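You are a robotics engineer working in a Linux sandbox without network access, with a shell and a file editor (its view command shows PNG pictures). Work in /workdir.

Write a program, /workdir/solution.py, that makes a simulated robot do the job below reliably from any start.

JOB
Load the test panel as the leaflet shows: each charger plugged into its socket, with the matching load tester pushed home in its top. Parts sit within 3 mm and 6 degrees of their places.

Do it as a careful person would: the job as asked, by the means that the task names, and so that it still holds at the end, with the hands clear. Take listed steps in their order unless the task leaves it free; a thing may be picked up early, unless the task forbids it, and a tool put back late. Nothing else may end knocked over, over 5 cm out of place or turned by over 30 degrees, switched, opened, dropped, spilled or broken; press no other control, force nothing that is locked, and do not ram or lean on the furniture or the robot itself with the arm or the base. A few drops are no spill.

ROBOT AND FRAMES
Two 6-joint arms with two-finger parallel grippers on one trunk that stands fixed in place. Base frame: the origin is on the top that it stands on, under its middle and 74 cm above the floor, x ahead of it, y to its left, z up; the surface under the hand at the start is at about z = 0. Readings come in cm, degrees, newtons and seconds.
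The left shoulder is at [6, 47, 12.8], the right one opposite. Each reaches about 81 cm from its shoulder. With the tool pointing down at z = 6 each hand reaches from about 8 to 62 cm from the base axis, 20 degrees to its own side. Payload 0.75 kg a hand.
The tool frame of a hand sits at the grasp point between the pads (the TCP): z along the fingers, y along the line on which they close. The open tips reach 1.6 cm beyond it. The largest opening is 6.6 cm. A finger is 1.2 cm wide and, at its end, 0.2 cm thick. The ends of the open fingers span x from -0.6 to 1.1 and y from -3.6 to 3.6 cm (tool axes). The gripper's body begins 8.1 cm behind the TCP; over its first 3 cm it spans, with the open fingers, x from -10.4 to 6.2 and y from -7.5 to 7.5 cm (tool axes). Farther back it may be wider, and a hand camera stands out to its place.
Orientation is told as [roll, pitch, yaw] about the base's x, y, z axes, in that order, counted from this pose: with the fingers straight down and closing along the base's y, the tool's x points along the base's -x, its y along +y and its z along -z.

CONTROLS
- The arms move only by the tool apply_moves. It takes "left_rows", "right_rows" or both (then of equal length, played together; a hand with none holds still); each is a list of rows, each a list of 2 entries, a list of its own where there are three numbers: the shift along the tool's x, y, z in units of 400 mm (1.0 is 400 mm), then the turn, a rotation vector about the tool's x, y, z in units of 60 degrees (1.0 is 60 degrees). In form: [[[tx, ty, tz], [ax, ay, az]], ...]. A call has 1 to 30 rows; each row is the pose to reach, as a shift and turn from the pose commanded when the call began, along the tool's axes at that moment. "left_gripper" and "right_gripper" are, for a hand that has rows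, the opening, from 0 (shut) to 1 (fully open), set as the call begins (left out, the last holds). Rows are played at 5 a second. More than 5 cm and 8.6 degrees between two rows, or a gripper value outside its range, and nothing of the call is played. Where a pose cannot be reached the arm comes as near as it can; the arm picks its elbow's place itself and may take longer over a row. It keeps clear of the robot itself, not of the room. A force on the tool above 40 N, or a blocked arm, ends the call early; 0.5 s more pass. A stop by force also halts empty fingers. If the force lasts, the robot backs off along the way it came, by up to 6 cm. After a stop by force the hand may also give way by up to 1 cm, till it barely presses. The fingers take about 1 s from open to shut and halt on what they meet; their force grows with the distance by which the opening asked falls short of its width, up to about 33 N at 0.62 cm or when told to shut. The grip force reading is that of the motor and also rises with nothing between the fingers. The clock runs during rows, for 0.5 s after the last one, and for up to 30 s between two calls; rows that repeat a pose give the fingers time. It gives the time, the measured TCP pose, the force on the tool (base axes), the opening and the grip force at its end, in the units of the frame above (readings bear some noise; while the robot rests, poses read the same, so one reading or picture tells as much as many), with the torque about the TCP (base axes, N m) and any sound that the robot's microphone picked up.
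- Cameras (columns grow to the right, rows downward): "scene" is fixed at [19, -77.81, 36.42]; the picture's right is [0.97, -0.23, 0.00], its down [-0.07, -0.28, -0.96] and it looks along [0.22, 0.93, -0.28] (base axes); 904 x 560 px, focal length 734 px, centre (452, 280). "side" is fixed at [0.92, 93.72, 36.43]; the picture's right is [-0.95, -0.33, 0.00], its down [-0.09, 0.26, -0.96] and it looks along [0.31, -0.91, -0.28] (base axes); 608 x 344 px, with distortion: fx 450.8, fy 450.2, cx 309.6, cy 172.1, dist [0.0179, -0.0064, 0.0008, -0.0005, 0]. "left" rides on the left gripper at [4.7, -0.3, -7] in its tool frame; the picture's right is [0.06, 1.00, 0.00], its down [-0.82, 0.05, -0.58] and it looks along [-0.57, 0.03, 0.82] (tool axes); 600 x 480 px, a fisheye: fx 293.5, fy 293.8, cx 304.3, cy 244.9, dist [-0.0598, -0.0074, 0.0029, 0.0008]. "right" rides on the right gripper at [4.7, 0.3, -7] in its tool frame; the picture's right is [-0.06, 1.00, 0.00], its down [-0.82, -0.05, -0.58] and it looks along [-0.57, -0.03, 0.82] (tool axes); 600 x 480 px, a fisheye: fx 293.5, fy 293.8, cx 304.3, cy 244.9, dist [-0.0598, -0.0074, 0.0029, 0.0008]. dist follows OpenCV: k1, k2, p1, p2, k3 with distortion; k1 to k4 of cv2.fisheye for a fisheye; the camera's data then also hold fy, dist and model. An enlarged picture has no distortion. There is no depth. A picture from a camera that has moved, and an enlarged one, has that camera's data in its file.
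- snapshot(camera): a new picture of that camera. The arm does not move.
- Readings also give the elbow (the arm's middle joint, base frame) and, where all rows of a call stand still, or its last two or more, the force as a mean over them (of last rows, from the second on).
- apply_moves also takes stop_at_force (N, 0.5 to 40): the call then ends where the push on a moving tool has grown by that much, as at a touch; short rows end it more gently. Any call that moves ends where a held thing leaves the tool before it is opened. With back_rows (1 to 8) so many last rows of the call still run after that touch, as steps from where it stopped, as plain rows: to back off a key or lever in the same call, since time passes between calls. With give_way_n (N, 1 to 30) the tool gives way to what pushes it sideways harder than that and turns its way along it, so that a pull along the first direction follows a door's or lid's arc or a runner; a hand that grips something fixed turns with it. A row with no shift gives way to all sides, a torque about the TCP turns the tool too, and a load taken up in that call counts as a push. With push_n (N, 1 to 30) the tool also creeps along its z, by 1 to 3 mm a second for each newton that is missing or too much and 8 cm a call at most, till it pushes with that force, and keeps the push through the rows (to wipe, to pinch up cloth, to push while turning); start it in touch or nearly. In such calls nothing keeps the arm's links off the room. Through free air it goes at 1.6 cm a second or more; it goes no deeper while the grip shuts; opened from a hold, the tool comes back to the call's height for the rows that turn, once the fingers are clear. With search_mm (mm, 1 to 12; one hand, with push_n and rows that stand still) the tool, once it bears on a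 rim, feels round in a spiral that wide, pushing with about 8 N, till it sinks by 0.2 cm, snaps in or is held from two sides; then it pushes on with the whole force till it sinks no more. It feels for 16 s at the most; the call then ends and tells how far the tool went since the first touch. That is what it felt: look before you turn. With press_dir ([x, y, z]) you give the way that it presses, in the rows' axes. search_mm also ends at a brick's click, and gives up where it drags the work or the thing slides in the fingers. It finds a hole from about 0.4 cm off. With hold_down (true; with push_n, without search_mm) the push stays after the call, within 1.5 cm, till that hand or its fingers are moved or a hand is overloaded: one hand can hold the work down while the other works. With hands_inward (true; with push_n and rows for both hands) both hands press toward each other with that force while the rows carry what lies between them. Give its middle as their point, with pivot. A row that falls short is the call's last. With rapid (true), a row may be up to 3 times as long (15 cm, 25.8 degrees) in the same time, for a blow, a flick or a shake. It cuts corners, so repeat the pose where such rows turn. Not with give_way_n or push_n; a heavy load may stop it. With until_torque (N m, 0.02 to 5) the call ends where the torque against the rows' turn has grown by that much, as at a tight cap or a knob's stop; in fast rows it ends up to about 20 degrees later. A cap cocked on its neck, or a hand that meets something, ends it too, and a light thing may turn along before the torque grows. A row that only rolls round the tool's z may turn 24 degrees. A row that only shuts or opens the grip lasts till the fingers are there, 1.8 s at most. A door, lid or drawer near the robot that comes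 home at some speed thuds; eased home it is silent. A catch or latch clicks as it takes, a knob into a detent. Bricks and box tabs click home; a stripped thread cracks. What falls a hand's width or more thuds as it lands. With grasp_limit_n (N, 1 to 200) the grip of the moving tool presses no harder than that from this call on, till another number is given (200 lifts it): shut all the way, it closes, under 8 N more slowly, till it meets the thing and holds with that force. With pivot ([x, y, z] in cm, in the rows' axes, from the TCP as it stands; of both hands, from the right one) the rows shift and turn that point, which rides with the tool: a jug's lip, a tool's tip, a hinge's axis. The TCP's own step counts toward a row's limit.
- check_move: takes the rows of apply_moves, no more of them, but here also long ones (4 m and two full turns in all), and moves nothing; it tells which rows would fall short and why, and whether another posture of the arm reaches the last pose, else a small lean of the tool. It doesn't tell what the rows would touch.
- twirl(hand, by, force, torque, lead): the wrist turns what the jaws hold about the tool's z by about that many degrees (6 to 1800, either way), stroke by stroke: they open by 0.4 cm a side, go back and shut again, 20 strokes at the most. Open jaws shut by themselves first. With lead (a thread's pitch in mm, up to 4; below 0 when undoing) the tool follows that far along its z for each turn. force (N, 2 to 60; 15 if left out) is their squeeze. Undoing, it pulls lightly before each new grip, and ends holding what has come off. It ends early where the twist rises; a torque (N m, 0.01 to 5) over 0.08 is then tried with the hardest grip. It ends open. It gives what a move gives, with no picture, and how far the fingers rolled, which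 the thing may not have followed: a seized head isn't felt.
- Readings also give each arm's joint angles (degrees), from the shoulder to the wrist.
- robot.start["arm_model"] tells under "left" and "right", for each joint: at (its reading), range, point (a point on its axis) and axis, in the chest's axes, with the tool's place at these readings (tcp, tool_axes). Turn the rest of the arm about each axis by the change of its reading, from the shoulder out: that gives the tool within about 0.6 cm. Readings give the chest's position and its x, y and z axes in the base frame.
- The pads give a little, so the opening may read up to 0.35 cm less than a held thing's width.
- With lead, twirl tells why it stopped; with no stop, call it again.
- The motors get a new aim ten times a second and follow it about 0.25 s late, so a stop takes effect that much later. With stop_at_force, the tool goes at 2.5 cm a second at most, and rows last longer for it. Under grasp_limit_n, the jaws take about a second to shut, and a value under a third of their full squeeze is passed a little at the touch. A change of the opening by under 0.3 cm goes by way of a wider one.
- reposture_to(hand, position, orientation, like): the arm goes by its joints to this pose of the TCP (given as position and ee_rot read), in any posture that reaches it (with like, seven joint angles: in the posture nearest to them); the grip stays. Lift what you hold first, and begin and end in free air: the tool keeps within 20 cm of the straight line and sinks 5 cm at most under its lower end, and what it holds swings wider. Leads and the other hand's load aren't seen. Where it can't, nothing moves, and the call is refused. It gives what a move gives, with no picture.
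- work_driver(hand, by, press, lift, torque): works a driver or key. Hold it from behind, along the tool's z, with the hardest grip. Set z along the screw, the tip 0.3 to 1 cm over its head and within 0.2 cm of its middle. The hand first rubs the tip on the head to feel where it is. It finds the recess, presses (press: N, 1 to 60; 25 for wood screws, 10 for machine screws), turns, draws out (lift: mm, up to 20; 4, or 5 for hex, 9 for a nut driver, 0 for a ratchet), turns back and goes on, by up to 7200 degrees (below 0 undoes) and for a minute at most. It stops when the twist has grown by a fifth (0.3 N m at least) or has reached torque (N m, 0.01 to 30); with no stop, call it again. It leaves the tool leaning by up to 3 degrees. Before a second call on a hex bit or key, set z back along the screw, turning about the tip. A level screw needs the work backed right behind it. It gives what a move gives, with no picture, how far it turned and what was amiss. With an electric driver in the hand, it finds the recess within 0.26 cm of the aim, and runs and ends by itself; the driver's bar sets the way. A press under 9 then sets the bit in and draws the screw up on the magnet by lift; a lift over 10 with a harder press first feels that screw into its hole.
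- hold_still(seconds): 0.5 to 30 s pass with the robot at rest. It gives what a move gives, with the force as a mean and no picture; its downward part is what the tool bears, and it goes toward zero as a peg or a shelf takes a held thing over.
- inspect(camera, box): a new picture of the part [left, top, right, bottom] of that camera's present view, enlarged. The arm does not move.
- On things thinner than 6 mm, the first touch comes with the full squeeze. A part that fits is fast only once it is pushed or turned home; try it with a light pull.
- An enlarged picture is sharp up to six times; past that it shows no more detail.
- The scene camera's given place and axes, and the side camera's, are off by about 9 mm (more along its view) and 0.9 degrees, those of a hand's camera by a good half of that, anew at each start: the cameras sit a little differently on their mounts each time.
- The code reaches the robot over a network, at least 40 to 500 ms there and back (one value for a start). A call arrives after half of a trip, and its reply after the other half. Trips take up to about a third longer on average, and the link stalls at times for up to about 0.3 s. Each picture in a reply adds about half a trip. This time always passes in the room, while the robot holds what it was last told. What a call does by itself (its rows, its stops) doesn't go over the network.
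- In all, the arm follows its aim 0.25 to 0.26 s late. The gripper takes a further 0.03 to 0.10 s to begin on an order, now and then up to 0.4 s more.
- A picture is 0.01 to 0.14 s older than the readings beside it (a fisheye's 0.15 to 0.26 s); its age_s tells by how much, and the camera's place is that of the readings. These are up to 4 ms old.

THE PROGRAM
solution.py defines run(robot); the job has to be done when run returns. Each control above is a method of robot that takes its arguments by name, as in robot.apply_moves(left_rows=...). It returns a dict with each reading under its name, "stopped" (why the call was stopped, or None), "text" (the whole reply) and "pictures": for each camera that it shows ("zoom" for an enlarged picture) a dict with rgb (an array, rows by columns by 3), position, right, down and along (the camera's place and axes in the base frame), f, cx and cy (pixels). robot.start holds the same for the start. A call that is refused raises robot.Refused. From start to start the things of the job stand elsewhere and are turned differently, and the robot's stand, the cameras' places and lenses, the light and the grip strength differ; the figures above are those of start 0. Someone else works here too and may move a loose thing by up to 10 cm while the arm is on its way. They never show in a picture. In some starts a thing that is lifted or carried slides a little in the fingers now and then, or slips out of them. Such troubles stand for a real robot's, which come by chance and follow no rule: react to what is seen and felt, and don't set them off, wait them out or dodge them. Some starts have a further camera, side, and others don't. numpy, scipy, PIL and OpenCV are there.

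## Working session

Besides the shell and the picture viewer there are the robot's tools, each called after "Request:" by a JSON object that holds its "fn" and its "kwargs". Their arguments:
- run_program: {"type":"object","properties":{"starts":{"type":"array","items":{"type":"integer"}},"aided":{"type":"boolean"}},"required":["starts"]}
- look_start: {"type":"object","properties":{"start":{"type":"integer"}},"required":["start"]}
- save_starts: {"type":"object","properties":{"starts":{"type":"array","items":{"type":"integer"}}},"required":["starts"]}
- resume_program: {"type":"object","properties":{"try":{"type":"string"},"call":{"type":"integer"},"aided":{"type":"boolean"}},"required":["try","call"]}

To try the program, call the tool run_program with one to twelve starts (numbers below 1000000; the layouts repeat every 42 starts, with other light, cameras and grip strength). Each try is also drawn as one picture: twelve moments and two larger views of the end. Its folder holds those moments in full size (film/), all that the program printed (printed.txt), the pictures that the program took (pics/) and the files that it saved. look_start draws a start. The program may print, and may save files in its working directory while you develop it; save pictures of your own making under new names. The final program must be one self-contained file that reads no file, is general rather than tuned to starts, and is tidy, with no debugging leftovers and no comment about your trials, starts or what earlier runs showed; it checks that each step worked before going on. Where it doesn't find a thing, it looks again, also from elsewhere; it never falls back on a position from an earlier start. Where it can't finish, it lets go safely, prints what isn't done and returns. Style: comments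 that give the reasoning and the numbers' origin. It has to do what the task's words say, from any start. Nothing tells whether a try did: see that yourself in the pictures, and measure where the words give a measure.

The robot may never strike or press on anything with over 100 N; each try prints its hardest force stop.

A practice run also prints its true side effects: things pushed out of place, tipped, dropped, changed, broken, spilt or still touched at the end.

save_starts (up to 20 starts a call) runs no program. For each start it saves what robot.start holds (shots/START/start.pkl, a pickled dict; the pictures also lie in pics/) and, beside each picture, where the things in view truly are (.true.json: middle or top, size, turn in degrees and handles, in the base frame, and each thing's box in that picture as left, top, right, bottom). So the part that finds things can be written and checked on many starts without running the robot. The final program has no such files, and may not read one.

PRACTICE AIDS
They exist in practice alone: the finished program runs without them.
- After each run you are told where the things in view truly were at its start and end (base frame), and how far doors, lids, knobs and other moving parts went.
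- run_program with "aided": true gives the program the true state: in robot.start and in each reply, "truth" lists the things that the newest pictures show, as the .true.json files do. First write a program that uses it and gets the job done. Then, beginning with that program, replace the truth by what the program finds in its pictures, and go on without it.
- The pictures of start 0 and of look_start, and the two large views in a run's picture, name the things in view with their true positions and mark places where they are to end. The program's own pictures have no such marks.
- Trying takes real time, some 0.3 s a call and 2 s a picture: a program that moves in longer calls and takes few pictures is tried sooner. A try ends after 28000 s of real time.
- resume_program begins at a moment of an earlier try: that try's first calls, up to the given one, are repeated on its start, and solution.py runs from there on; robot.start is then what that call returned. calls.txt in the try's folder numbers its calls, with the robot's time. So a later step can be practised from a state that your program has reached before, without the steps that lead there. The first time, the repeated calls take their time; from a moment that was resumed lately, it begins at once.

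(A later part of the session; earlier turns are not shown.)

```bash
cd /workdir; cat src/20_pictures.py src/30_models.py
```

```text
# ---------------------------------------------------------------- pictures and model fitting

BRIGHT, DARK, ANY, BODY = range(4)  # what lies on the inner side of a model edge


class Picture:
    """A picture with its lens, its camera's pose and the solids that stand in its way."""

    def __init__(self, data, frame=None, blockers=()):
        self.raw = data["rgb"]
        self.rgb = self.raw.astype(np.float32)
        self.size = np.array(self.rgb.shape[1::-1])
        self.focal = np.array([data["f"], data.get("fy", data["f"])])
        self.centre = np.array([data["cx"], data["cy"]]) - 0.5  # arrays count from a pixel's middle
        self.fisheye = data["dist"] if data.get("model") == "fisheye" else None
        u, _, v = np.linalg.svd(np.column_stack([data["right"], data["down"], data["along"]]))
        self.frame = pose(u @ v, data["position"]) if frame is None else frame
        self.blockers = list(blockers)

    @property
    def eye(self):
        return self.frame[:3, 3]

    def _spread(self, angle):
        return 1 + angle ** 2 * np.polyval(self.fisheye[::-1], angle ** 2)

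    def project(self, points):
        local = (points - self.eye) @ self.frame[:3, :3]
        if self.fisheye is None:
            flat = local[..., :2] / np.maximum(local[..., 2:], 1e-2)
        else:
            radius = norm(local[..., :2])[..., None] + 1e-9
            angle = np.minimum(np.arctan2(radius, local[..., 2:]), 1.5)
            flat = local[..., :2] / radius * angle * self._spread(angle)
        return flat * self.focal + self.centre

    def rays(self, pixels):
        flat = (np.asarray(pixels, float) - self.centre) / self.focal
        if self.fisheye is None:
            local = unit(np.concatenate([flat, np.ones_like(flat[..., :1])], -1))
        else:
            radius = norm(flat)[..., None] + 1e-9
            angle = radius
            for _ in range(6):
                angle = radius / self._spread(angle)
            local = np.concatenate([flat / radius * np.sin(angle), np.cos(angle)], -1)
        return local @ self.frame[:3, :3].T

    def on_level(self, pixels, height):
        rays = self.rays(pixels)
        return self.eye + rays * (height - self.eye[2]) / np.minimum(rays[..., 2:], -1e-3)

    def sample(self, pixels, image=None):
        image = self.rgb if image is None else image
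        flat = pixels.reshape(-1, 2).astype(np.float32)
        grid = np.resize(flat, (len(flat) // 512 + 1, 512, 2))  # remap takes only short rows
        values = cv2.remap(image, grid, None, cv2.INTER_LINEAR, borderMode=cv2.BORDER_REPLICATE)
        return values.reshape((-1,) + image.shape[2:])[:len(flat)].reshape(pixels.shape[:-1] + image.shape[2:])

    def frames(self, pixels, border=2):
        """Whether the pixels lie in the picture; a fisheye's is a circle of about 295 px."""
        inside = np.all((pixels > border) & (pixels < self.size - 1 - border), -1)
        return inside if self.fisheye is None else inside & (norm(pixels - self.centre) < 288 - border)

    def shows(self, points, margin=0.12):
        seen = self.frames(self.project(points))
        for solid in self.blockers:
            seen[seen] = ~solid.hides(self.eye, points[seen], margin)
        return seen

    def among(self, solids, middle, radius):
        """The picture with those of its own blockers and of the solids that can hide the given ball."""
        view = copy.copy(self)
        view.blockers = [solid for solid in self.blockers + solids if solid.hides(self.eye, middle, radius)]
        return view


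class Edges:
    """Points on a model's edges, each with the edge's direction, its outer side and its kind."""

    def __init__(self, eye, spacing=0.15):
        self.eye, self.spacing, self.rows = eye, spacing, [np.zeros((0, 10))]

    def add(self, points, along, outward, kind):
        rows = np.empty((len(points), 10))
        rows[:, :3], rows[:, 3:6], rows[:, 6:9], rows[:, 9] = points, along, outward, kind
        self.rows.append(rows)

    def line(self, a, b, outward, kind):
        a, b = np.asarray(a, float), np.asarray(b, float)
        count = max(2, int(norm(b - a) / self.spacing))
        self.add(a + np.outer((np.arange(count) + 0.5) / count, b - a), unit(b - a), outward, kind)

    def faces(self, middle, normal):
        return unit(self.eye - middle) @ normal > 0.2

    def circle(self, middle, radius, kind):
        """A circle that faces up."""
        if self.faces(middle, Z):
            angles = np.linspace(0, 2 * np.pi, max(12, int(2 * np.pi * radius / self.spacing)), endpoint=False)
            outward = np.outer(np.cos(angles), X) + np.outer(np.sin(angles), Y)
            self.add(middle + radius * outward, np.cross(Z, outward), outward, kind)

    def rectangle(self, middle, half_u, half_v, kind):
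        """A flat mark; it faces along u x v."""
        if self.faces(middle, unit(np.cross(half_u, half_v))):
            for side, run in ((half_u, half_v), (-half_u, half_v), (half_v, half_u), (-half_v, half_u)):
                self.line(middle + side - 0.85 * run, middle + side + 0.85 * run, unit(side), kind)

    def rod(self, middle, axis, half_length, radius, kind, quadrant=None):
        """The lines where the view grazes a round rod, or one quarter of it."""
        view = self.eye - middle
        view = view - axis * (view @ axis)
        cosine = min(radius / norm(view), 1.0)
        for side in (-1, 1):
            normal = unit(view) * cosine + side * np.cross(axis, unit(view)) * np.sqrt(1 - cosine ** 2)
            if quadrant is None or np.all(normal * quadrant >= -1e-9):
                touch = middle + radius * normal
                self.line(touch - half_length * axis, touch + half_length * axis, normal, kind)

    def block(self, middle, half, radius, kind):
        """The outline of a box with rounded edges."""
        core = np.asarray(half) - radius
        for index, axis in enumerate(np.eye(3)):
            for signs in itertools.product((-1, 1), repeat=2):
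                quadrant = np.insert(signs, index, 0)
                self.rod(middle + quadrant * core, axis, core[index], radius, kind, quadrant)

    def table(self):
        return np.concatenate(self.rows)


def tint(rgb):
    """Log colour less its mean, which shade leaves alone, and that mean."""
    logs = np.log(rgb + 12.0)
    level = logs.mean(-1)
    return logs - level[..., None], level


def edge_evidence(picture, pixels, normals, kinds, reach, likeness):
    """For each edge point, how strongly the picture shows such an edge at each offset across it."""
    step = max(0.5, reach / 16)
    offsets = np.arange(-reach - 4 * step, reach + 4.1 * step, step)
    line = pixels[:, None] + offsets[:, None] * normals[:, None]
    aside = normals[:, None, ::-1] * (1, -1) * max(1.0, step)
    colours = (picture.sample(line - aside) + picture.sample(line) + picture.sample(line + aside)) / 3
    wide = 2 if step < 0.75 else 1
    before, after = colours[:, 4 - wide:-4 - wide], colours[:, 4 + wide:-4 + wide]
    change = (after - before) / ((after + before).mean(-1, keepdims=True) / 2 + 40)
    strength = norm(change) / np.sqrt(3)
    strength = np.where((kinds == BRIGHT)[:, None], np.maximum(-change.mean(-1), 0), strength)
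    strength = np.where((kinds == DARK)[:, None], np.maximum(change.mean(-1), 0), strength)
    # Only the crests count, and they are placed between the samples by a parabola.
    left, here, right = strength[:, :-2], strength[:, 1:-1], strength[:, 2:]
    crest = (here >= left) & (here > right) & (here > 0.025)
    where = offsets[5:-5] + step * np.clip(0.5 * (left - right) / (left - 2 * here + right - 1e-9), -1, 1)
    score = np.where(crest, here / (here + 0.15), 0) * (here / (strength.max(1, keepdims=True) + 1e-6)) ** 0.5
    if likeness is not None:
        like = likeness(colours)
        gate = (0.03 + like[:, 1:-9]) * (1.15 - like[:, 9:-1])
        score = np.where((kinds == BODY)[:, None], score * gate, score)
    return where, score


class Fit:
    """A fitted pose, the share of the visible edges that the picture bears out, and the pose's spread."""

    def __init__(self, frame, support=0.0, count=0, covariance=np.eye(6) * 1e4):
        self.frame, self.support, self.count, self.covariance = frame, support, count, covariance

    def evidence(self):
        """By how many edge points the support exceeds what clutter gives a wrong pose."""
        return (self.support - 0.35) * self.count


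def fit(pictures, model, guess, pivot, spread, reaches, prior=None):
    """Move a model till its edges lie on the pictures' edges.

    The pose may leave the prior (the guess, if none is given) by about `spread`: three shifts and
    three turns in the axes of the pose `pivot`. `reaches` are how far, in cm at the model, edges are
    sought in each round. All edges within reach pull, the nearer and stronger ones more, so that a
    shadow or a highlight beside the true edge loses as the reach shrinks.
    """
    prior = guess if prior is None else prior
    rest = inverse(pivot) @ prior
    twist = to_twist(inverse(pivot) @ guess @ inverse(rest))
    stiffness = np.diag(1 / np.square(spread))
    nudges = np.diag([0.01] * 3 + [0.05] * 3)
    result = Fit(guess)
    for reach in reaches:
        frame = pivot @ from_twist(twist) @ rest
        slopes, places, scores, widths, floors = [], [], [], [], []
        for picture in pictures:
            rows = model.edges(apply(inverse(frame), picture.eye))
            rows = rows[picture.shows(apply(frame, rows[:, :3]))]
            if len(rows) < 3:
                continue
            points = apply(frame, rows[:, :3])
            pixels = picture.project(points)
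            along = picture.project(points + 0.01 * rows[:, 3:6] @ frame[:3, :3].T) - pixels
            outward = picture.project(points + 0.01 * rows[:, 6:9] @ frame[:3, :3].T) - pixels
            normals = unit(along[:, ::-1] * (1, -1))
            normals *= np.sign(np.sum(normals * outward, 1))[:, None]
            scale = picture.focal[0] / np.median(norm(points - picture.eye))
            width = max(reach * scale, 2.5)
            where, score = edge_evidence(picture, pixels, normals, rows[:, 9], width,
                                         model.likeness(picture, frame))
            score[~picture.frames(pixels, width)] = 0
            padding = ((0, 0), (0, 48 - where.shape[1]))
            places.append(np.pad(where, padding))
            scores.append(np.pad(score, padding))
            slopes.append(np.column_stack([
                np.sum((picture.project(apply(pivot @ from_twist(twist + nudge) @ rest, rows[:, :3])) - pixels)
                       * normals, 1) / nudge.sum() for nudge in nudges]))
            widths.append(np.full(len(rows), width))
            # Neighbouring points share the model's own error of some 0.02 cm, so each counts for less.
            floors.append(np.full(len(rows), np.hypot(1.0, 0.06 * scale)))
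        if not slopes:
            return Fit(frame)
        slopes, places, scores, widths, floors = map(np.concatenate, (slopes, places, scores, widths, floors))
        change = np.zeros(6)
        for share in (0.6, 0.5, 0.4, 0.33, 0.27, 0.22):
            sigma = np.maximum(share * widths, 0.8)
            now = slopes @ change
            pull = scores * np.exp(-0.5 * ((places - now[:, None]) / sigma[:, None]) ** 2)
            total = pull.sum(1)
            target = (pull * places).sum(1) / (total + 1e-9)
            weight = total / (total + 0.12) / (floors ** 2 + sigma ** 2)
            normal = (slopes.T * weight) @ slopes + stiffness
            change = np.linalg.solve(normal, (slopes.T * weight) @ target - stiffness @ twist)
        twist = twist + change
        result = Fit(pivot @ from_twist(twist) @ rest, float(np.mean(total / (total + 0.12))), len(total),
                     np.linalg.inv(normal))
    return result


# ---------------------------------------------------------------- the things' shapes

SOCKET_PITCH = np.array([9.0, 8.0])
DISC_RADIUS, HOLE_RADIUS, PIN_PITCH = 2.7, 0.3, 1.9
PANEL_HEIGHT = 5.0
PANEL_HALF = np.array([9.35, 12.85])
PANEL_COLOUR = np.array([138, 153, 166])
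# Sockets 1 to 6 in the panel's frame, which sits in the middle of its top with x to the back row.
SOCKETS = [np.array([row / 2, column, 0]) * np.r_[SOCKET_PITCH, 0] for row in (1, -1) for column in (1, 0, -1)]


class Model:
    def likeness(self, picture, frame):
        """A function that rates colours as those of the thing's body, if it has such a colour."""
        return None


class PanelModel(Model):
    def __init__(self, fine=True, scale=1.0):
        self.fine, self.scale = fine, scale

    def edges(self, eye):
        edges = Edges(eye, 0.3 * self.scale)
        for socket in SOCKETS:
            edges.circle(socket * self.scale, DISC_RADIUS * self.scale, BRIGHT)
            for side in (-1, 1) if self.fine else ():
                edges.circle(socket + side * PIN_PITCH / 2 * Y, HOLE_RADIUS, DARK)
        return edges.table()


class SlabModel(Model):
    """The chargers' tray or the testers' rack: a dark block. Its frame sits in the middle of its foot."""

    def __init__(self, name, half_depth, half_width, height):
        self.name, self.half = name, np.array([half_depth, half_width, height / 2])
        self.solid = box(self.half * (-1, -1, 0), self.half * (1, 1, 2))
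        self.level = height

    def paint(self, rgb):
        return lowest(greyness(rgb), ramp(rgb.mean(-1), 125, 100))

    def pattern(self, x, y):
        beyond = np.maximum(np.abs(x) - self.half[0], np.abs(y) - self.half[1])
        return (beyond < 0) & (beyond > -2.5), (beyond > 0.5) & (beyond < 3)

    def edges(self, eye):
        edges = Edges(eye, 0.5)
        edges.block(self.half[2] * Z, self.half, 0.05, ANY)
        return edges.table()


class LeafletModel(Model):
    """An A3 board that leans back by 30 degrees on a folded foot. Its frame sits under its lower edge."""

    name, level, HALF_WIDTH, HEIGHT = "leaflet", 0.4, 21.0, 30.3
    # The board's own frame has x up the board and z out of its face, like the panel drawn on it.
    BOARD = shift(0, 0, level) @ spin(Y, -60)
    PLAN, PLAN_SCALE = BOARD @ shift(6.75, -12.7, 0), 0.45  # the drawing headed "from above"
    solid = Solid([(x, y, z) for y in (-21.2, 21.2) for x, z in ((-0.3, 0), (15.0, 26.8), (19.3, 26.8), (19.3, 0))])

    def paint(self, rgb):
        return PAINTS["white"](rgb)

    def pattern(self, x, y):
        beyond = np.maximum(-x, np.abs(y) - self.HALF_WIDTH)
        return (beyond < 0) & (x < 3), (beyond > 0.5) & (beyond < 4) & (x < 3)

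    def edges(self, eye):
        edges = Edges(eye, 0.6)
        up = self.BOARD[:3, 0] * self.HEIGHT / 2
        edges.rectangle(self.BOARD[:3, 3] + up, up, self.HALF_WIDTH * Y, BRIGHT)
        return edges.table()


FURNITURE = [LeafletModel(), SlabModel("tray", 6.4, 9.85, 3.2), SlabModel("rack", 5.75, 8.0, 2.6)]


class FingersModel(Model):
    """Three straight edges of each finger as its own camera sees them, in the tool's frame."""

    LINES = np.array([[[0.89, 0.20, 1.08], [1.74, 1.78, -2.55], [1, 1, 0]],
                      [[0.69, 0.00, 1.62], [0.04, -0.02, 1.59], [0, -1, 0]],
                      [[-0.16, 0.01, 1.31], [-2.07, 0.52, -3.57], [0, -1, 0]]])

    def __init__(self, gap):
        self.gap = gap

    def edges(self, eye):
        edges = Edges(eye, 0.12)
        for mirror in ((1, 1, 1), (1, -1, 1)):
            for a, b, outward in self.LINES:
                edges.line((a + self.gap / 2 * Y) * mirror, (b + self.gap / 2 * Y) * mirror, outward * mirror, DARK)
        return edges.table()


# A finger as two convex pieces, the blade and the knuckle; y counts from the pad.
FINGER = [np.array([[0.8, 0, 1.65], [0.8, 0.15, 1.65], [-0.1, 0, 1.62], [-0.1, 0.15, 1.62],
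                    [-2.7, 0.7, -5.35], [-2.7, 2.6, -5.35], [2.0, 2.25, -3.55], [2.0, 0.5, -3.55]]),
          np.array([[x, y, z] for y in (0.6, 2.75) for x, z in
                    ((2.0, -3.55), (2.65, -4.3), (2.7, -5.1), (1.9, -6.0), (1.9, -8.1), (-2.2, -8.1), (-2.7, -5.35))])]
FINGER_SOLIDS = [[Solid(piece * (1, side, 1)) for piece in FINGER] for side in (-1, 1)]


def finger_solids(tool, gap):
    return [piece.at(tool @ shift(0, side * gap / 2, 0))
            for side, pieces in zip((-1, 1), FINGER_SOLIDS) for piece in pieces]


class PartModel(Model):
    """A charger or a tester. Its frame sits in the middle of its body and, once it is seated,
    has the panel's axes: x across its thickness, y across its width, z up."""

    def __init__(self, colour, half, radius, stem):
        self.colour, self.half, self.radius, self.stem = colour, np.array(half), radius, stem[2]
        self.body = box(-self.half, self.half)
        self.core = box(0.1 - self.half, self.half - 0.1)
        self.tip = -(self.half[2] + self.stem) * Z
        self.pieces = [self.body, box(self.tip - np.multiply(stem, (1, 1, 0)), self.tip + stem)]
        self.points = np.concatenate([piece.points for piece in self.pieces])
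        # Patches of the body's faces: their middles, and their normals as long as their areas.
        spots = np.array([p for p in itertools.product((-1, -0.78, -0.39, 0, 0.39, 0.78, 1), repeat=3)
                          if np.sum(np.abs(p) == 1) == 1])
        self.skin = spots * self.half
        self.patches = np.fix(spots) * np.prod(self.half) / self.half * 4 / 25

    def edges(self, eye):
        outline, marks = Edges(eye), Edges(eye, 0.12)
        outline.block(np.zeros(3), self.half, self.radius, BODY)
        self.add_marks(marks)
        rows = marks.table()
        return np.concatenate([outline.table(), rows[~self.core.hides(eye, rows[:, :3], 0.05)]])

    def likeness(self, picture, frame):
        points = self.skin[~self.core.hides(apply(inverse(frame), picture.eye), self.skin)]
        points = apply(frame, points)
        points = points[picture.shows(points)]
        if len(points) < 5:
            return None
        colours = picture.sample(picture.project(points))
        typical = colours[PAINTS[self.colour](colours) > 0.5]
        hue, level = tint(np.median(typical if len(typical) > 4 else colours, 0))

        def rate(rgb):
            other_hue, other_level = tint(rgb)
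            slack = 0.14 + 0.3 * norm(hue)
            return np.exp(-0.5 * (norm(other_hue - hue) / slack) ** 2 - 0.5 * ((other_level - level) / 0.75) ** 2)
        return rate


class ChargerModel(PartModel):
    kind = "charger"
    PORT = np.array([0.37, 0.76])

    def __init__(self, colour):
        super().__init__(colour, (1.4, 2.2, 2.5), 0.4, (0.2, 1.15, 1.9))

    def add_marks(self, edges):
        if self.colour != "black":
            edges.rectangle(self.half[2] * Z, self.PORT[0] * X, self.PORT[1] * Y, DARK)
        for side in (-1, 1):
            edges.rod(self.tip + side * PIN_PITCH / 2 * Y + 0.95 * Z, Z, 0.7, 0.2, ANY)


class TesterModel(PartModel):
    kind = "tester"
    PLUG = np.array([0.225, 0.6])
    LABEL = (1.35, 0.8, 0.55)

    def __init__(self, colour):
        super().__init__(colour, (0.65, 1.1, 2.6), 0.2, (*self.PLUG, 0.9))

    def add_marks(self, edges):
        height, half_width, half_height = self.LABEL
        for side in (-1, 1):
            edges.rectangle(height * Z + side * self.half[0] * X, half_width * Y, side * half_height * Z, DARK)
        edges.block(self.tip + self.stem / 2 * Z, np.r_[self.PLUG, self.stem / 2], 0.03, ANY)


def ramp(value, low, high):
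    return np.clip((value - low) / (high - low), 0, 1)


def lead(rgb, a, b):
    """By how much colour channel a exceeds channel b, as a log ratio."""
    return np.log((rgb[..., a] + 12.0) / (rgb[..., b] + 12.0))


def lowest(*rates):
    return np.minimum.reduce(rates)


def greyness(rgb):
    """1 for a grey; the mat is greener by a lead of 0.27 and the wood is redder than blue by 0.3."""
    return lowest(ramp(lead(rgb, 1, 0), 0.22, 0.15), ramp(np.abs(lead(rgb, 0, 2) + 0.07), 0.22, 0.14))


# How much a balanced colour looks like each paint; the bounds lie between the paints and what is near them.
PAINTS = {
    "green": lambda c: lowest(ramp(lead(c, 1, 2), 0.22, 0.4), ramp(lead(c, 1, 0), 0.1, 0.22)),
    "white": lambda c: lowest(greyness(c), ramp(lead(c, 0, 2), -0.15, -0.09), ramp(c.mean(-1), 85, 115)),
    "black": lambda c: lowest(np.maximum(greyness(c), ramp(c.mean(-1), 42, 30)), ramp(c.mean(-1), 135, 100)),
    "red": lambda c: ramp(lead(c, 0, 1), 0.3, 0.55),
    "yellow": lambda c: lowest(ramp(lead(c, 1, 2), 0.35, 0.55), ramp(lead(c, 0, 1), -0.1, 0.0)),
    "blue": lambda c: lowest(ramp(lead(c, 2, 0), 0.3, 0.5), ramp(lead(c, 2, 1), 0.15, 0.3)),
}
MODELS = {model.colour: model for model in [ChargerModel(colour) for colour in ("white", "black", "green")]
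          + [TesterModel(colour) for colour in ("yellow", "red", "blue")]}
```

```bash
cd /workdir; cat src/40_arms.py src/50_motion.py
```

```text
# ---------------------------------------------------------------- the arms

# Link lengths as robot.start["arm_model"] gives them: the elbow lies 30 cm up and 6 cm forward of
# the shoulder, the forearm is 30 cm long, and the three wrist axes meet 20 cm behind the TCP.
UPPER_ARM, FOREARM, WRIST = np.array([6.0, 0, 30.0]), 30.0, 20.0
HAND_DOWN = np.diag([-1.0, 1.0, -1.0])
FLANGE = turn(-90 * Y) @ HAND_DOWN
# The joints' ranges less a reserve for sag. The elbow stays bent and the wrist bent one way, which
# keeps the arm off its singular postures and gives each pose exactly one set of joint angles.
JOINT_LOW = np.array([-150, -95, 24, -165, 14, -168])
JOINT_HIGH = np.array([150, 66, 168, 165, 121, 168])
OPEN = 6.6

# The gripper behind the fingers, measured in side views: rail, hand camera, the unused camera
# housing on the other side, motor and wrist.
HAND_SOLIDS = [box((-2.7, -7.5, -10.8), (2.7, 7.5, -8.1)),
               box((2.7, -1.3, -9.9), (6.3, 1.3, -6.9)),
               Solid([(x, y, z) for y in (-2.6, 2.6) for x, z in
                      ((-10.5, -10.4), (-11.9, -12.9), (-7.6, -14.8), (-3.5, -14.0), (-3.5, -12.0))]),
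               box((-4.0, -2.6, -14.5), (2.4, 2.6, -9.3)),
               box((-3.3, -3.3, -22.5), (3.3, 3.3, -14.5))]


def surface_points(solid, spacing):
    """Points spread over a solid's surface."""
    points = []
    for a, b, c in solid.points[ConvexHull(solid.points).simplices]:
        count = int(max(norm(a - b), norm(b - c), norm(c - a)) / spacing * 2) + 1
        points += [a + (b - a) * i / count + (c - a) * j / count
                   for i in range(count + 1) for j in range(count + 1 - i)]
    points = np.array(points)
    _, first = np.unique(np.floor(points / spacing), axis=0, return_index=True)
    return np.unique(np.concatenate([solid.points, points[first]]), axis=0)


HAND_POINTS = np.concatenate([surface_points(solid, size) for solid, size in zip(HAND_SOLIDS, (1.5, 1.3, 1.5, 2.5, 2.5))])
FINGER_POINTS = np.concatenate([surface_points(solid, size) for solid, size in zip(FINGER_SOLIDS[1], (0.8, 1.4))])


def finger_points(gap):
    points = FINGER_POINTS + gap / 2 * Y
    return np.concatenate([points, points * (1, -1, 1)])


def gripper_solids(tool, gap):
    return finger_solids(tool, gap) + [solid.at(tool) for solid in HAND_SOLIDS]


class Chain:
    """Closed-form kinematics of one arm: as its readings have it, or on its calibrated foot."""

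    def __init__(self, start, hand, calibration=None):
        model = start["arm_model"][hand]
        self.hand, self.calibration = hand, calibration
        self.shoulder = np.add(model["point"][1], start["chest position"])
        self.sense = np.sign(model["axis"][0][2])  # the arms' turning joints are mirrored

    def base(self):
        return moved(self.calibration.foot(self.hand) if self.calibration else pose(), self.shoulder)

    def links(self, joints):
        """The elbow's place, the wrist's place and the tool's pose."""
        q = np.moveaxis(joints, -1, 0)[..., None]
        base = self.base()
        axes = base[..., :3, :3] @ turn(self.sense * q[0] * Z) @ turn(q[1] * Y)
        elbow = base[..., :3, 3] + axes @ UPPER_ARM
        axes = axes @ turn((q[2] - 90) * Y)
        wrist = elbow + FOREARM * axes[..., 0]
        axes = axes @ turn(self.sense * q[3] * X) @ turn(q[4] * Y) @ turn(self.sense * q[5] * X) @ FLANGE
        return elbow, wrist, pose(axes, wrist + WRIST * axes[..., 2])

    def forward(self, joints):
        return self.links(joints)[2]

    def solve(self, tools):
        """Joint angles for a pose or a stack of poses; beyond its reach the arm is taken as straight."""
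        tools = inverse(self.base()) @ tools
        wrist = tools[..., :3, 3] - WRIST * tools[..., :3, 2]
        upper, crook, span = norm(UPPER_ARM), np.arctan2(UPPER_ARM[0], UPPER_ARM[2]), norm(wrist)
        swing = np.arctan2(wrist[..., 1], wrist[..., 0])
        at_shoulder = np.arccos(np.clip((upper ** 2 + span ** 2 - FOREARM ** 2) / (2 * upper * span), -1, 1))
        at_elbow = np.arccos(np.clip((upper ** 2 + FOREARM ** 2 - span ** 2) / (2 * upper * FOREARM), -1, 1))
        lean = np.arctan2(norm(wrist[..., :2]), wrist[..., 2]) - at_shoulder - crook
        bend = np.pi - at_elbow + crook
        dip = lean + bend - np.pi / 2
        ahead = np.stack([np.cos(swing) * np.cos(dip), np.sin(swing) * np.cos(dip), -np.sin(dip)], -1)
        side = np.stack([-np.sin(swing), np.cos(swing), 0 * swing], -1)
        m = np.stack([ahead, side, np.cross(ahead, side)], -2) @ tools[..., :3, :3] @ FLANGE.T
        return np.degrees(np.stack([self.sense * swing, lean, bend,
                                    self.sense * np.arctan2(m[..., 1, 0], -m[..., 2, 0]),
                                    np.arccos(np.clip(m[..., 0, 0], -1, 1)),
                                    self.sense * np.arctan2(m[..., 0, 1], m[..., 0, 2])], -1))


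class Calibration:
    """A least-squares estimate of what is off at this start.

    The arms' true poses differ from their readings by a steady offset in each joint and in each arm's
    foot, and each hand camera sits a little off its mount. Every picture of the panel tells about all
    this and about the panel's place; a handful from different postures bring the model to about 1 mm.
    """

    # For each arm six joint offsets, its camera's twist and its foot's twist, then the panel's x, y and yaw.
    SPREAD = np.array(2 * ([1.2, 0.6, 0.6, 3.0, 2.0, 2.5] + [0.5] * 6 + [0.35, 0.35, 0.15, 0.3, 0.3, 0.01])
                      + [100, 100, 30])

    def __init__(self):
        self.values, self.knows_panel = np.zeros(len(self.SPREAD)), False
        self.sightings, self.misfit = [], 0.0

    def offsets(self, hand):
        return self.values[..., 18 * HANDS.index(hand):][..., :6]

    def mount(self, hand):
        return from_twist(self.values[..., 18 * HANDS.index(hand):][..., 6:12])

    def foot(self, hand):
        return from_twist(self.values[..., 18 * HANDS.index(hand):][..., 12:18])

    def panel(self):
        return pose(turn(self.values[..., -1:] * Z), self.values[..., -3:] * (1, 1, 0) + PANEL_HEIGHT * Z)

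    def add(self, miss, noise):
        """Take in a sighting, unless it is at odds with the rest; miss() is its disagreement with the values."""
        sightings = self.sightings + [(miss, np.linalg.inv(np.linalg.cholesky(noise)))]
        before = values = self.values
        for _ in range(3):
            self.values = values + 0.01 * np.eye(len(values) + 1, len(values), -1)  # as they are, and each one nudged
            errors = np.hstack([self.values / self.SPREAD] + [miss() @ scale.T for miss, scale in sightings])
            values = values - np.linalg.lstsq((errors[1:] - errors[0]).T / 0.01, errors[0], rcond=None)[0]
        misfit = errors[0] @ errors[0]
        if misfit > self.misfit + 60:  # ten times what six good numbers add
            self.values = before
            return False
        self.values, self.sightings, self.misfit = values, sightings, misfit
        return True


# ---------------------------------------------------------------- moving among things

class Setback(Exception):
    """A step did not go as planned; the robot takes a new look and tries again."""


class Part:
    """A charger or a tester, where it was last seen, and the socket at which it is seated, if any."""

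    def __init__(self, model, frame):
        self.model, self.frame, self.socket = model, frame, None

    def __str__(self):
        return f"{self.model.colour} {self.model.kind}"

    @property
    def place(self):
        return self.frame[:3, 3]

    def solids(self):
        return [piece.at(self.frame) for piece in self.model.pieces]


class Bench:
    """What is known to stand on the bench."""

    # Until the things are found, all room counts as taken up to the leaflet's height, and from a little
    # beyond where the hands start.
    UNSEEN = 27.0

    def __init__(self, calibration, shoulders):
        self.calibration, self.floor = calibration, self.UNSEEN
        self.furniture, self.parts = {"wall": box((58, -150, 0), (99, 150, 150))}, []
        # The trunk's foot with its post, which leans back, and each arm's plate, turret and shoulder.
        self.robot = [column((0, 0), 5.6, 6), column((0, 0), 4, 14), bar(np.array([0, 0, 12]), np.array([-27, 0, 62]), 3)]
        for x, y, _ in shoulders:
            self.robot += [column((x, y), 10, 1.2), column((x, y), 6.6, 8), column((x, y), 5, 16)]

    def panel_solid(self):
        return box(np.r_[-PANEL_HALF, -PANEL_HEIGHT], np.r_[PANEL_HALF, 0]).at(self.calibration.panel())

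    def solids(self, without=()):
        solids = self.robot + list(self.furniture.values())
        if self.calibration.knows_panel:
            solids.append(self.panel_solid())
        return solids + [solid for part in self.parts if part not in without for solid in part.solids()]


class Arm:
    """One arm. Its callers speak of true poses; it turns them into rows and works off the sag."""

    # About how far, in cm, a degree of each joint carries the hand.
    SWEEP = np.array([0.8, 0.8, 0.7, 0.35, 0.35, 0.22])
    # The fingers are known and placed better than the rest, so they may come this much closer to things.
    FINGER_ALLOWANCE = 0.6
    # The arm trails its aim by a quarter of a second and cuts corners, hence this berth on longer ways.
    BERTH = 2.5

    def __init__(self, robot, hand, bench, senses):
        self.robot, self.hand, self.bench, self.senses = robot, hand, bench, senses
        self.calibration = bench.calibration
        self.motors, self.chain = Chain(robot.start, hand), Chain(robot.start, hand, bench.calibration)
        self.side = np.sign(self.chain.shoulder[1])
        self.aim = self.read_pose()  # the pose last commanded, in the readings' frame
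        self.nominal_eye = inverse(self.aim) @ Picture(robot.start["pictures"][hand]).frame
        self.part, self.hold = None, None  # what it holds, and that thing's pose in the tool's frame
        self.other = None
        self.gain = np.ones(3)  # takes out its camera's brightness and colour cast

    # -- what it reads

    def reading(self, name):
        return self.senses[f"{self.hand}_{name}"]

    def read_pose(self):
        angles = Rotation.from_euler("xyz", self.reading("ee_rot"), degrees=True)
        return pose(angles.as_matrix() @ HAND_DOWN, self.reading("position"))

    @property
    def gap(self):
        return self.reading("finger_gap")

    @property
    def eye(self):
        return self.nominal_eye @ self.calibration.mount(self.hand)

    def true_joints(self, read_pose):
        return self.motors.solve(read_pose) + self.calibration.offsets(self.hand)

    @property
    def joints(self):
        return self.true_joints(self.read_pose())

    @property
    def tool(self):
        return self.chain.forward(self.joints)

    @property
    def lag(self):
        """By how much each joint's aim lies beyond where sag and friction have left it."""
        return self.motors.solve(self.aim) - self.joints

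    # -- where it can go

    def reserve(self, joints):
        """How far the true joint angles keep from their limits."""
        read = joints - self.calibration.offsets(self.hand)
        return np.minimum(read - JOINT_LOW, JOINT_HIGH - read).min(-1)

    def solids(self):
        elbow, wrist, tool = self.chain.links(self.joints)
        return gripper_solids(tool, self.gap) + [bar(self.chain.shoulder, elbow, 3.5), bar(elbow, wrist, 3.2)]

    def room(self, joints, solids, gap, load=None, limit=5.0):
        """For a stack of postures, how far the arm and its load keep from the solids, the bench and itself."""
        elbow, wrist, tools = self.chain.links(joints)
        tips = finger_points(gap) if load is None else np.concatenate([finger_points(gap), load])
        hand = apply(tools, HAND_POINTS)
        forearm = elbow[:, None] + np.linspace(0, 1, 11)[:, None] * (wrist - elbow)[:, None]
        upper, reach = unit(elbow - self.chain.shoulder)[:, None], hand - self.chain.shoulder
        least = norm(reach - upper * np.clip(np.sum(reach * upper, -1), 0, 30)[..., None]).min(1) - 4.5
        for points, girth in ((apply(tools, tips), -self.FINGER_ALLOWANCE), (hand, 0), (forearm, 4)):
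            gaps = np.minimum(least_clearance(points, solids, limit + girth), points[..., 2].min(1) - self.bench.floor)
            least = np.minimum(least, gaps - girth)
        # A small thing's corner could slip between the hand's points, so corners are tried the other way round.
        spikes = np.concatenate([solid.points for solid in solids])
        spikes = spikes[norm(spikes[:, None] - tools[::3, :3, 3]).min(1) < 30]
        if len(spikes):
            least = np.minimum(least, least_clearance(apply(inverse(tools), spikes), HAND_SOLIDS, limit))
        return least

    def raised(self, joints, rise, back=0.0):
        """The posture with the hand drawn back along its fingers and lifted, and pulled in if it must be."""
        tool = moved(self.chain.forward(joints) @ shift(0, 0, -back), rise * Z)
        wrist = apply(tool, -WRIST * Z) - self.chain.shoulder
        allowed = np.sqrt(max(58.0 ** 2 - wrist[2] ** 2, 1))
        tool = moved(tool, -unit(wrist * (1, 1, 0)) * max(norm(wrist[:2]) - allowed, 0))
        offsets = self.calibration.offsets(self.hand)
        return np.clip(self.chain.solve(tool), JOINT_LOW + offsets, JOINT_HIGH + offsets)

    def route(self, goal):
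        """A clear way to the goal's joint angles, as closely spaced postures with the room round each.

        It is the shortest way through a few lifted and a few scattered postures; legs are tested only
        when a way needs them. Near its ends it may be as tight as the ends themselves are.
        """
        solids = self.bench.solids(without=[self.part]) + self.other.solids()
        load = None if self.part is None else apply(self.hold, self.part.model.points)
        ends = np.array([self.joints, goal])
        end_room, end_places = self.room(ends, solids, self.gap, load), self.chain.forward(ends)[:, :3, 3]
        nodes = list(ends) + [self.raised(end, *lift) for end in ends
                              for lift in ((3, 0), (7, 0), (13, 0), (22, 0), (1, 6), (9, 9))]
        dice = np.random.default_rng(0)
        nodes += [self.raised(ends[0] + dice.random(6) * (goal - ends[0]) + dice.normal(0, 12, 6), dice.uniform(8, 30))
                  for _ in range(30)]
        nodes = np.array(nodes)
        lengths = norm((nodes[:, None] - nodes) * self.SWEEP) + 2
        legs = {}
        for _ in range(150):
            total, before = dijkstra(lengths, indices=0, return_predecessors=True)
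            if np.isinf(total[1]):
                break
            way = [1]
            while way[0] != 0:
                way.insert(0, before[way[0]])
            for a, b in zip(way, way[1:]):
                if (a, b) not in legs:
                    postures = np.linspace(nodes[a], nodes[b], int(lengths[a, b] / 1.5) + 2)
                    room = self.room(postures, solids, self.gap, load)
                    away = norm(self.chain.forward(postures)[:, None, :3, 3] - end_places)
                    needed = np.minimum((end_room - 0.25 + 0.3 * np.maximum(away - 6, 0)).min(1), self.BERTH)
                    if np.any(room < needed):
                        lengths[a, b] = np.inf
                        break
                    legs[a, b] = postures, room
            else:
                return [np.concatenate(pieces) for pieces in zip(*(legs[pair] for pair in zip(way, way[1:])))]
        raise Setback(f"the {self.hand} arm finds no clear way")

    # -- moving

    def play(self, aims, **options):
        """Send commanded poses as rows. Returns why the robot stopped early, if it did."""
        for first in range(0, len(aims), 30):
            batch = aims[first:first + 30]
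            twists = [to_twist(inverse(self.aim) @ aim) for aim in batch]
            rows = [[(twist[:3] / 40).tolist(), (twist[3:] / 60).tolist()] for twist in twists]
            self.senses.update(self.robot.apply_moves(**{f"{self.hand}_rows": rows}, **options))
            self.aim = batch[-1]
            if self.senses["stopped"] or "push_n" in options or apart(self.aim, self.read_pose())[0] > 4:
                self.aim = self.read_pose()  # the robot has chosen a new aim near where it is
            if self.senses["stopped"]:
                return self.senses["stopped"]
        return None

    def follow(self, postures, pace, rest=0, **options):
        """Go through closely spaced postures at a pace in cm a row, with the lag that is seen now.

        Rows are at most 4.5 cm and 8 degrees apart, a little inside what the robot takes.
        """
        aims = self.motors.forward(postures + self.lag)
        distance, angle = apart(aims[1:], aims[:-1])
        pace = np.broadcast_to(pace, len(aims))[1:]
        clock = np.r_[0, np.cumsum(np.maximum(distance / pace, angle / np.minimum(7.5, 3.5 * pace)) + 1e-6)]
        ticks = np.linspace(0, clock[-1], int(clock[-1]) + 2)[1:]
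        rows = np.column_stack([np.interp(ticks, clock, joint) for joint in postures.T])
        aims = list(self.motors.forward(rows + self.lag))
        return self.play(aims + aims[-1:] * rest, **options)

    def slide(self, target, pace=1.0, rest=0, **options):
        """Move the TCP in a straight line. Returns why the robot stopped early, if it did."""
        line = between(self.tool, target, np.linspace(0, 1, 8))
        return self.follow(self.chain.solve(line), pace, rest, **options)

    def travel(self, goal, rest=0):
        """Go to a posture on a clear way, slowly where it is tight."""
        postures, room = self.route(goal)
        pace = np.clip(0.8 * ndimage.minimum_filter1d(room, 5), 0.8, 4.0 if self.part is None else 3.0)
        stopped = self.follow(postures, pace, rest)
        if stopped:
            raise Setback(stopped)

    def park(self):
        """Wait high up by the own shoulder, out of the other arm's way."""
        goal = self.chain.solve(pose(HAND_DOWN, (27, 50 * self.side, 34)))
        if norm((goal - self.joints) * self.SWEEP) > 8:
            self.travel(goal)

    def grip(self, gap, **options):
        return self.play([self.aim] * 2, **{f"{self.hand}_gripper": min(gap / OPEN, 1.0)}, **options)

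    def wait(self, seconds):
        self.senses.update(self.robot.hold_still(seconds=seconds))

    # -- looking

    def vantage(self, target, direction, distance, roll=None, without=()):
        """A clear posture that sees the target from about that direction and distance, and how far off it is.

        The target is kept in the picture's upper half, where the fingers do not reach.
        """
        ahead = axes_from(direction, (0.1, 1, 0.05))
        directions = np.array([ahead @ turn(around * Z) @ turn(off * X) @ Z for off in (0, 10, 20, 32, 45)
                               for around in range(0, 360 if off else 1, 45)])
        hiders = self.bench.solids(without)
        eyes = [(target + way * distance * factor, angle_between(way, direction) / 12 + 4 * abs(factor - 1))
                for way in directions for factor in (0.85, 1, 1.25, 1.6)]
        eyes = [(eye, miss) for eye, miss in eyes if not any(solid.hides(eye, target, -0.1) for solid in hiders)]
        if not eyes:
            return None, np.inf
        places, misses = map(np.array, zip(*eyes))
        rolls, lifts = np.meshgrid(np.arange(-165, 181, 30.0), (8.0, 22.0, 34.0))
        rolls, lifts = rolls.ravel(), lifts.ravel()
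        cameras = pose(axes_from(target - places, (1, 0.01, -0.3)), places)[:, None] @ spin(Z, rolls) @ spin(X, -lifts)
        postures = self.chain.solve(cameras.reshape(-1, 4, 4) @ inverse(self.eye))
        misses = (misses[:, None] + np.abs(lifts - 22) / 20).ravel()
        costs = misses + norm((postures - self.joints) * self.SWEEP) / 60
        if roll is not None:
            costs += np.abs(postures[:, 5] - roll) / 40
        solids = self.bench.solids() + self.other.solids()
        order = [index for index in np.argsort(costs) if self.reserve(postures[index]) > 3]
        for first in range(0, min(len(order), 900), 60):
            batch = np.array(order[first:first + 60])
            clear = batch[self.room(postures[batch], solids, self.gap, limit=3.5) > 3]
            if len(clear):
                return postures[clear[0]], misses[clear[0]]
        return None, np.inf

    def look(self, at=None, width=None):
        """A picture from this hand: the whole view, or so many cm of it round a point."""
        if at is None:
            data = self.robot.snapshot(camera=self.hand)["pictures"][self.hand]
        else:
            view = Picture(self.robot.start["pictures"][self.hand], self.tool @ self.eye)
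            half = np.clip(view.focal[0] * np.arctan(width / 2 / norm(at - view.eye)), 45, 200)
            middle = np.clip(view.project(at), half + 2, view.size - half - 2)
            data = self.robot.inspect(camera=self.hand, box=[int(v) for v in np.r_[middle - half, middle + half]])
            data = data["pictures"]["zoom"]
        return self.picture(data)

    def picture(self, data):
        picture = Picture(data)
        picture.read_tool = picture.frame @ inverse(self.nominal_eye)
        picture.arm, picture.gap, picture.others = self, self.gap, self.other.solids() + self.solids()[-2:]
        self.place(picture)
        return picture

    def place(self, picture):
        """Give a picture the camera pose and the colours that the calibration now implies."""
        picture.rgb = (picture.raw * self.gain).astype(np.float32)
        picture.tool = self.chain.forward(self.true_joints(picture.read_tool))
        picture.frame = picture.tool @ self.eye
        picture.blockers = finger_solids(picture.tool, picture.gap) + picture.others

    def find_mount(self, picture):
        """Calibrate the camera on its mount by where it sees its own fingers."""
        tool, camera = picture.tool, picture.frame
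        picture.blockers = []
        found = max((fit([picture], FingersModel(picture.gap), tool @ shift(dx, dy, 0), camera,
                         [1, 1, 1, 2, 2, 2], [0.6, 0.3, 0.15, 0.08], prior=tool)
                     for dx in (-0.8, 0, 0.8) for dy in (-0.6, 0, 0.6)), key=lambda result: result.support)
        seen = inverse(found.frame) @ camera
        if found.support > 0.5:
            self.calibration.add(lambda: to_twist(inverse(self.eye) @ seen),
                                 found.covariance + np.diag([0.03 ** 2] * 3 + [0.1 ** 2] * 3))
        self.place(picture)
        return found.support > 0.5

    def learn(self, picture, panel_fit, pivot):
        """Calibrate by a picture in which the panel was fitted about the given pivot."""
        seen, pivot = (inverse(picture.frame) @ frame for frame in (panel_fit.frame, pivot))
        read = self.motors.solve(picture.read_tool)

        def miss():
            camera = self.chain.forward(read + self.calibration.offsets(self.hand)) @ self.eye
            return to_twist(inverse(pivot) @ inverse(camera) @ self.calibration.panel() @ inverse(seen) @ pivot)
        # What the model leaves unexplained is about 0.07 cm and 0.15 degrees.
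        noise = 2 * panel_fit.covariance + np.diag([0.08 ** 2] * 3 + [0.17 ** 2] * 3)
        return self.calibration.add(miss, noise)
```

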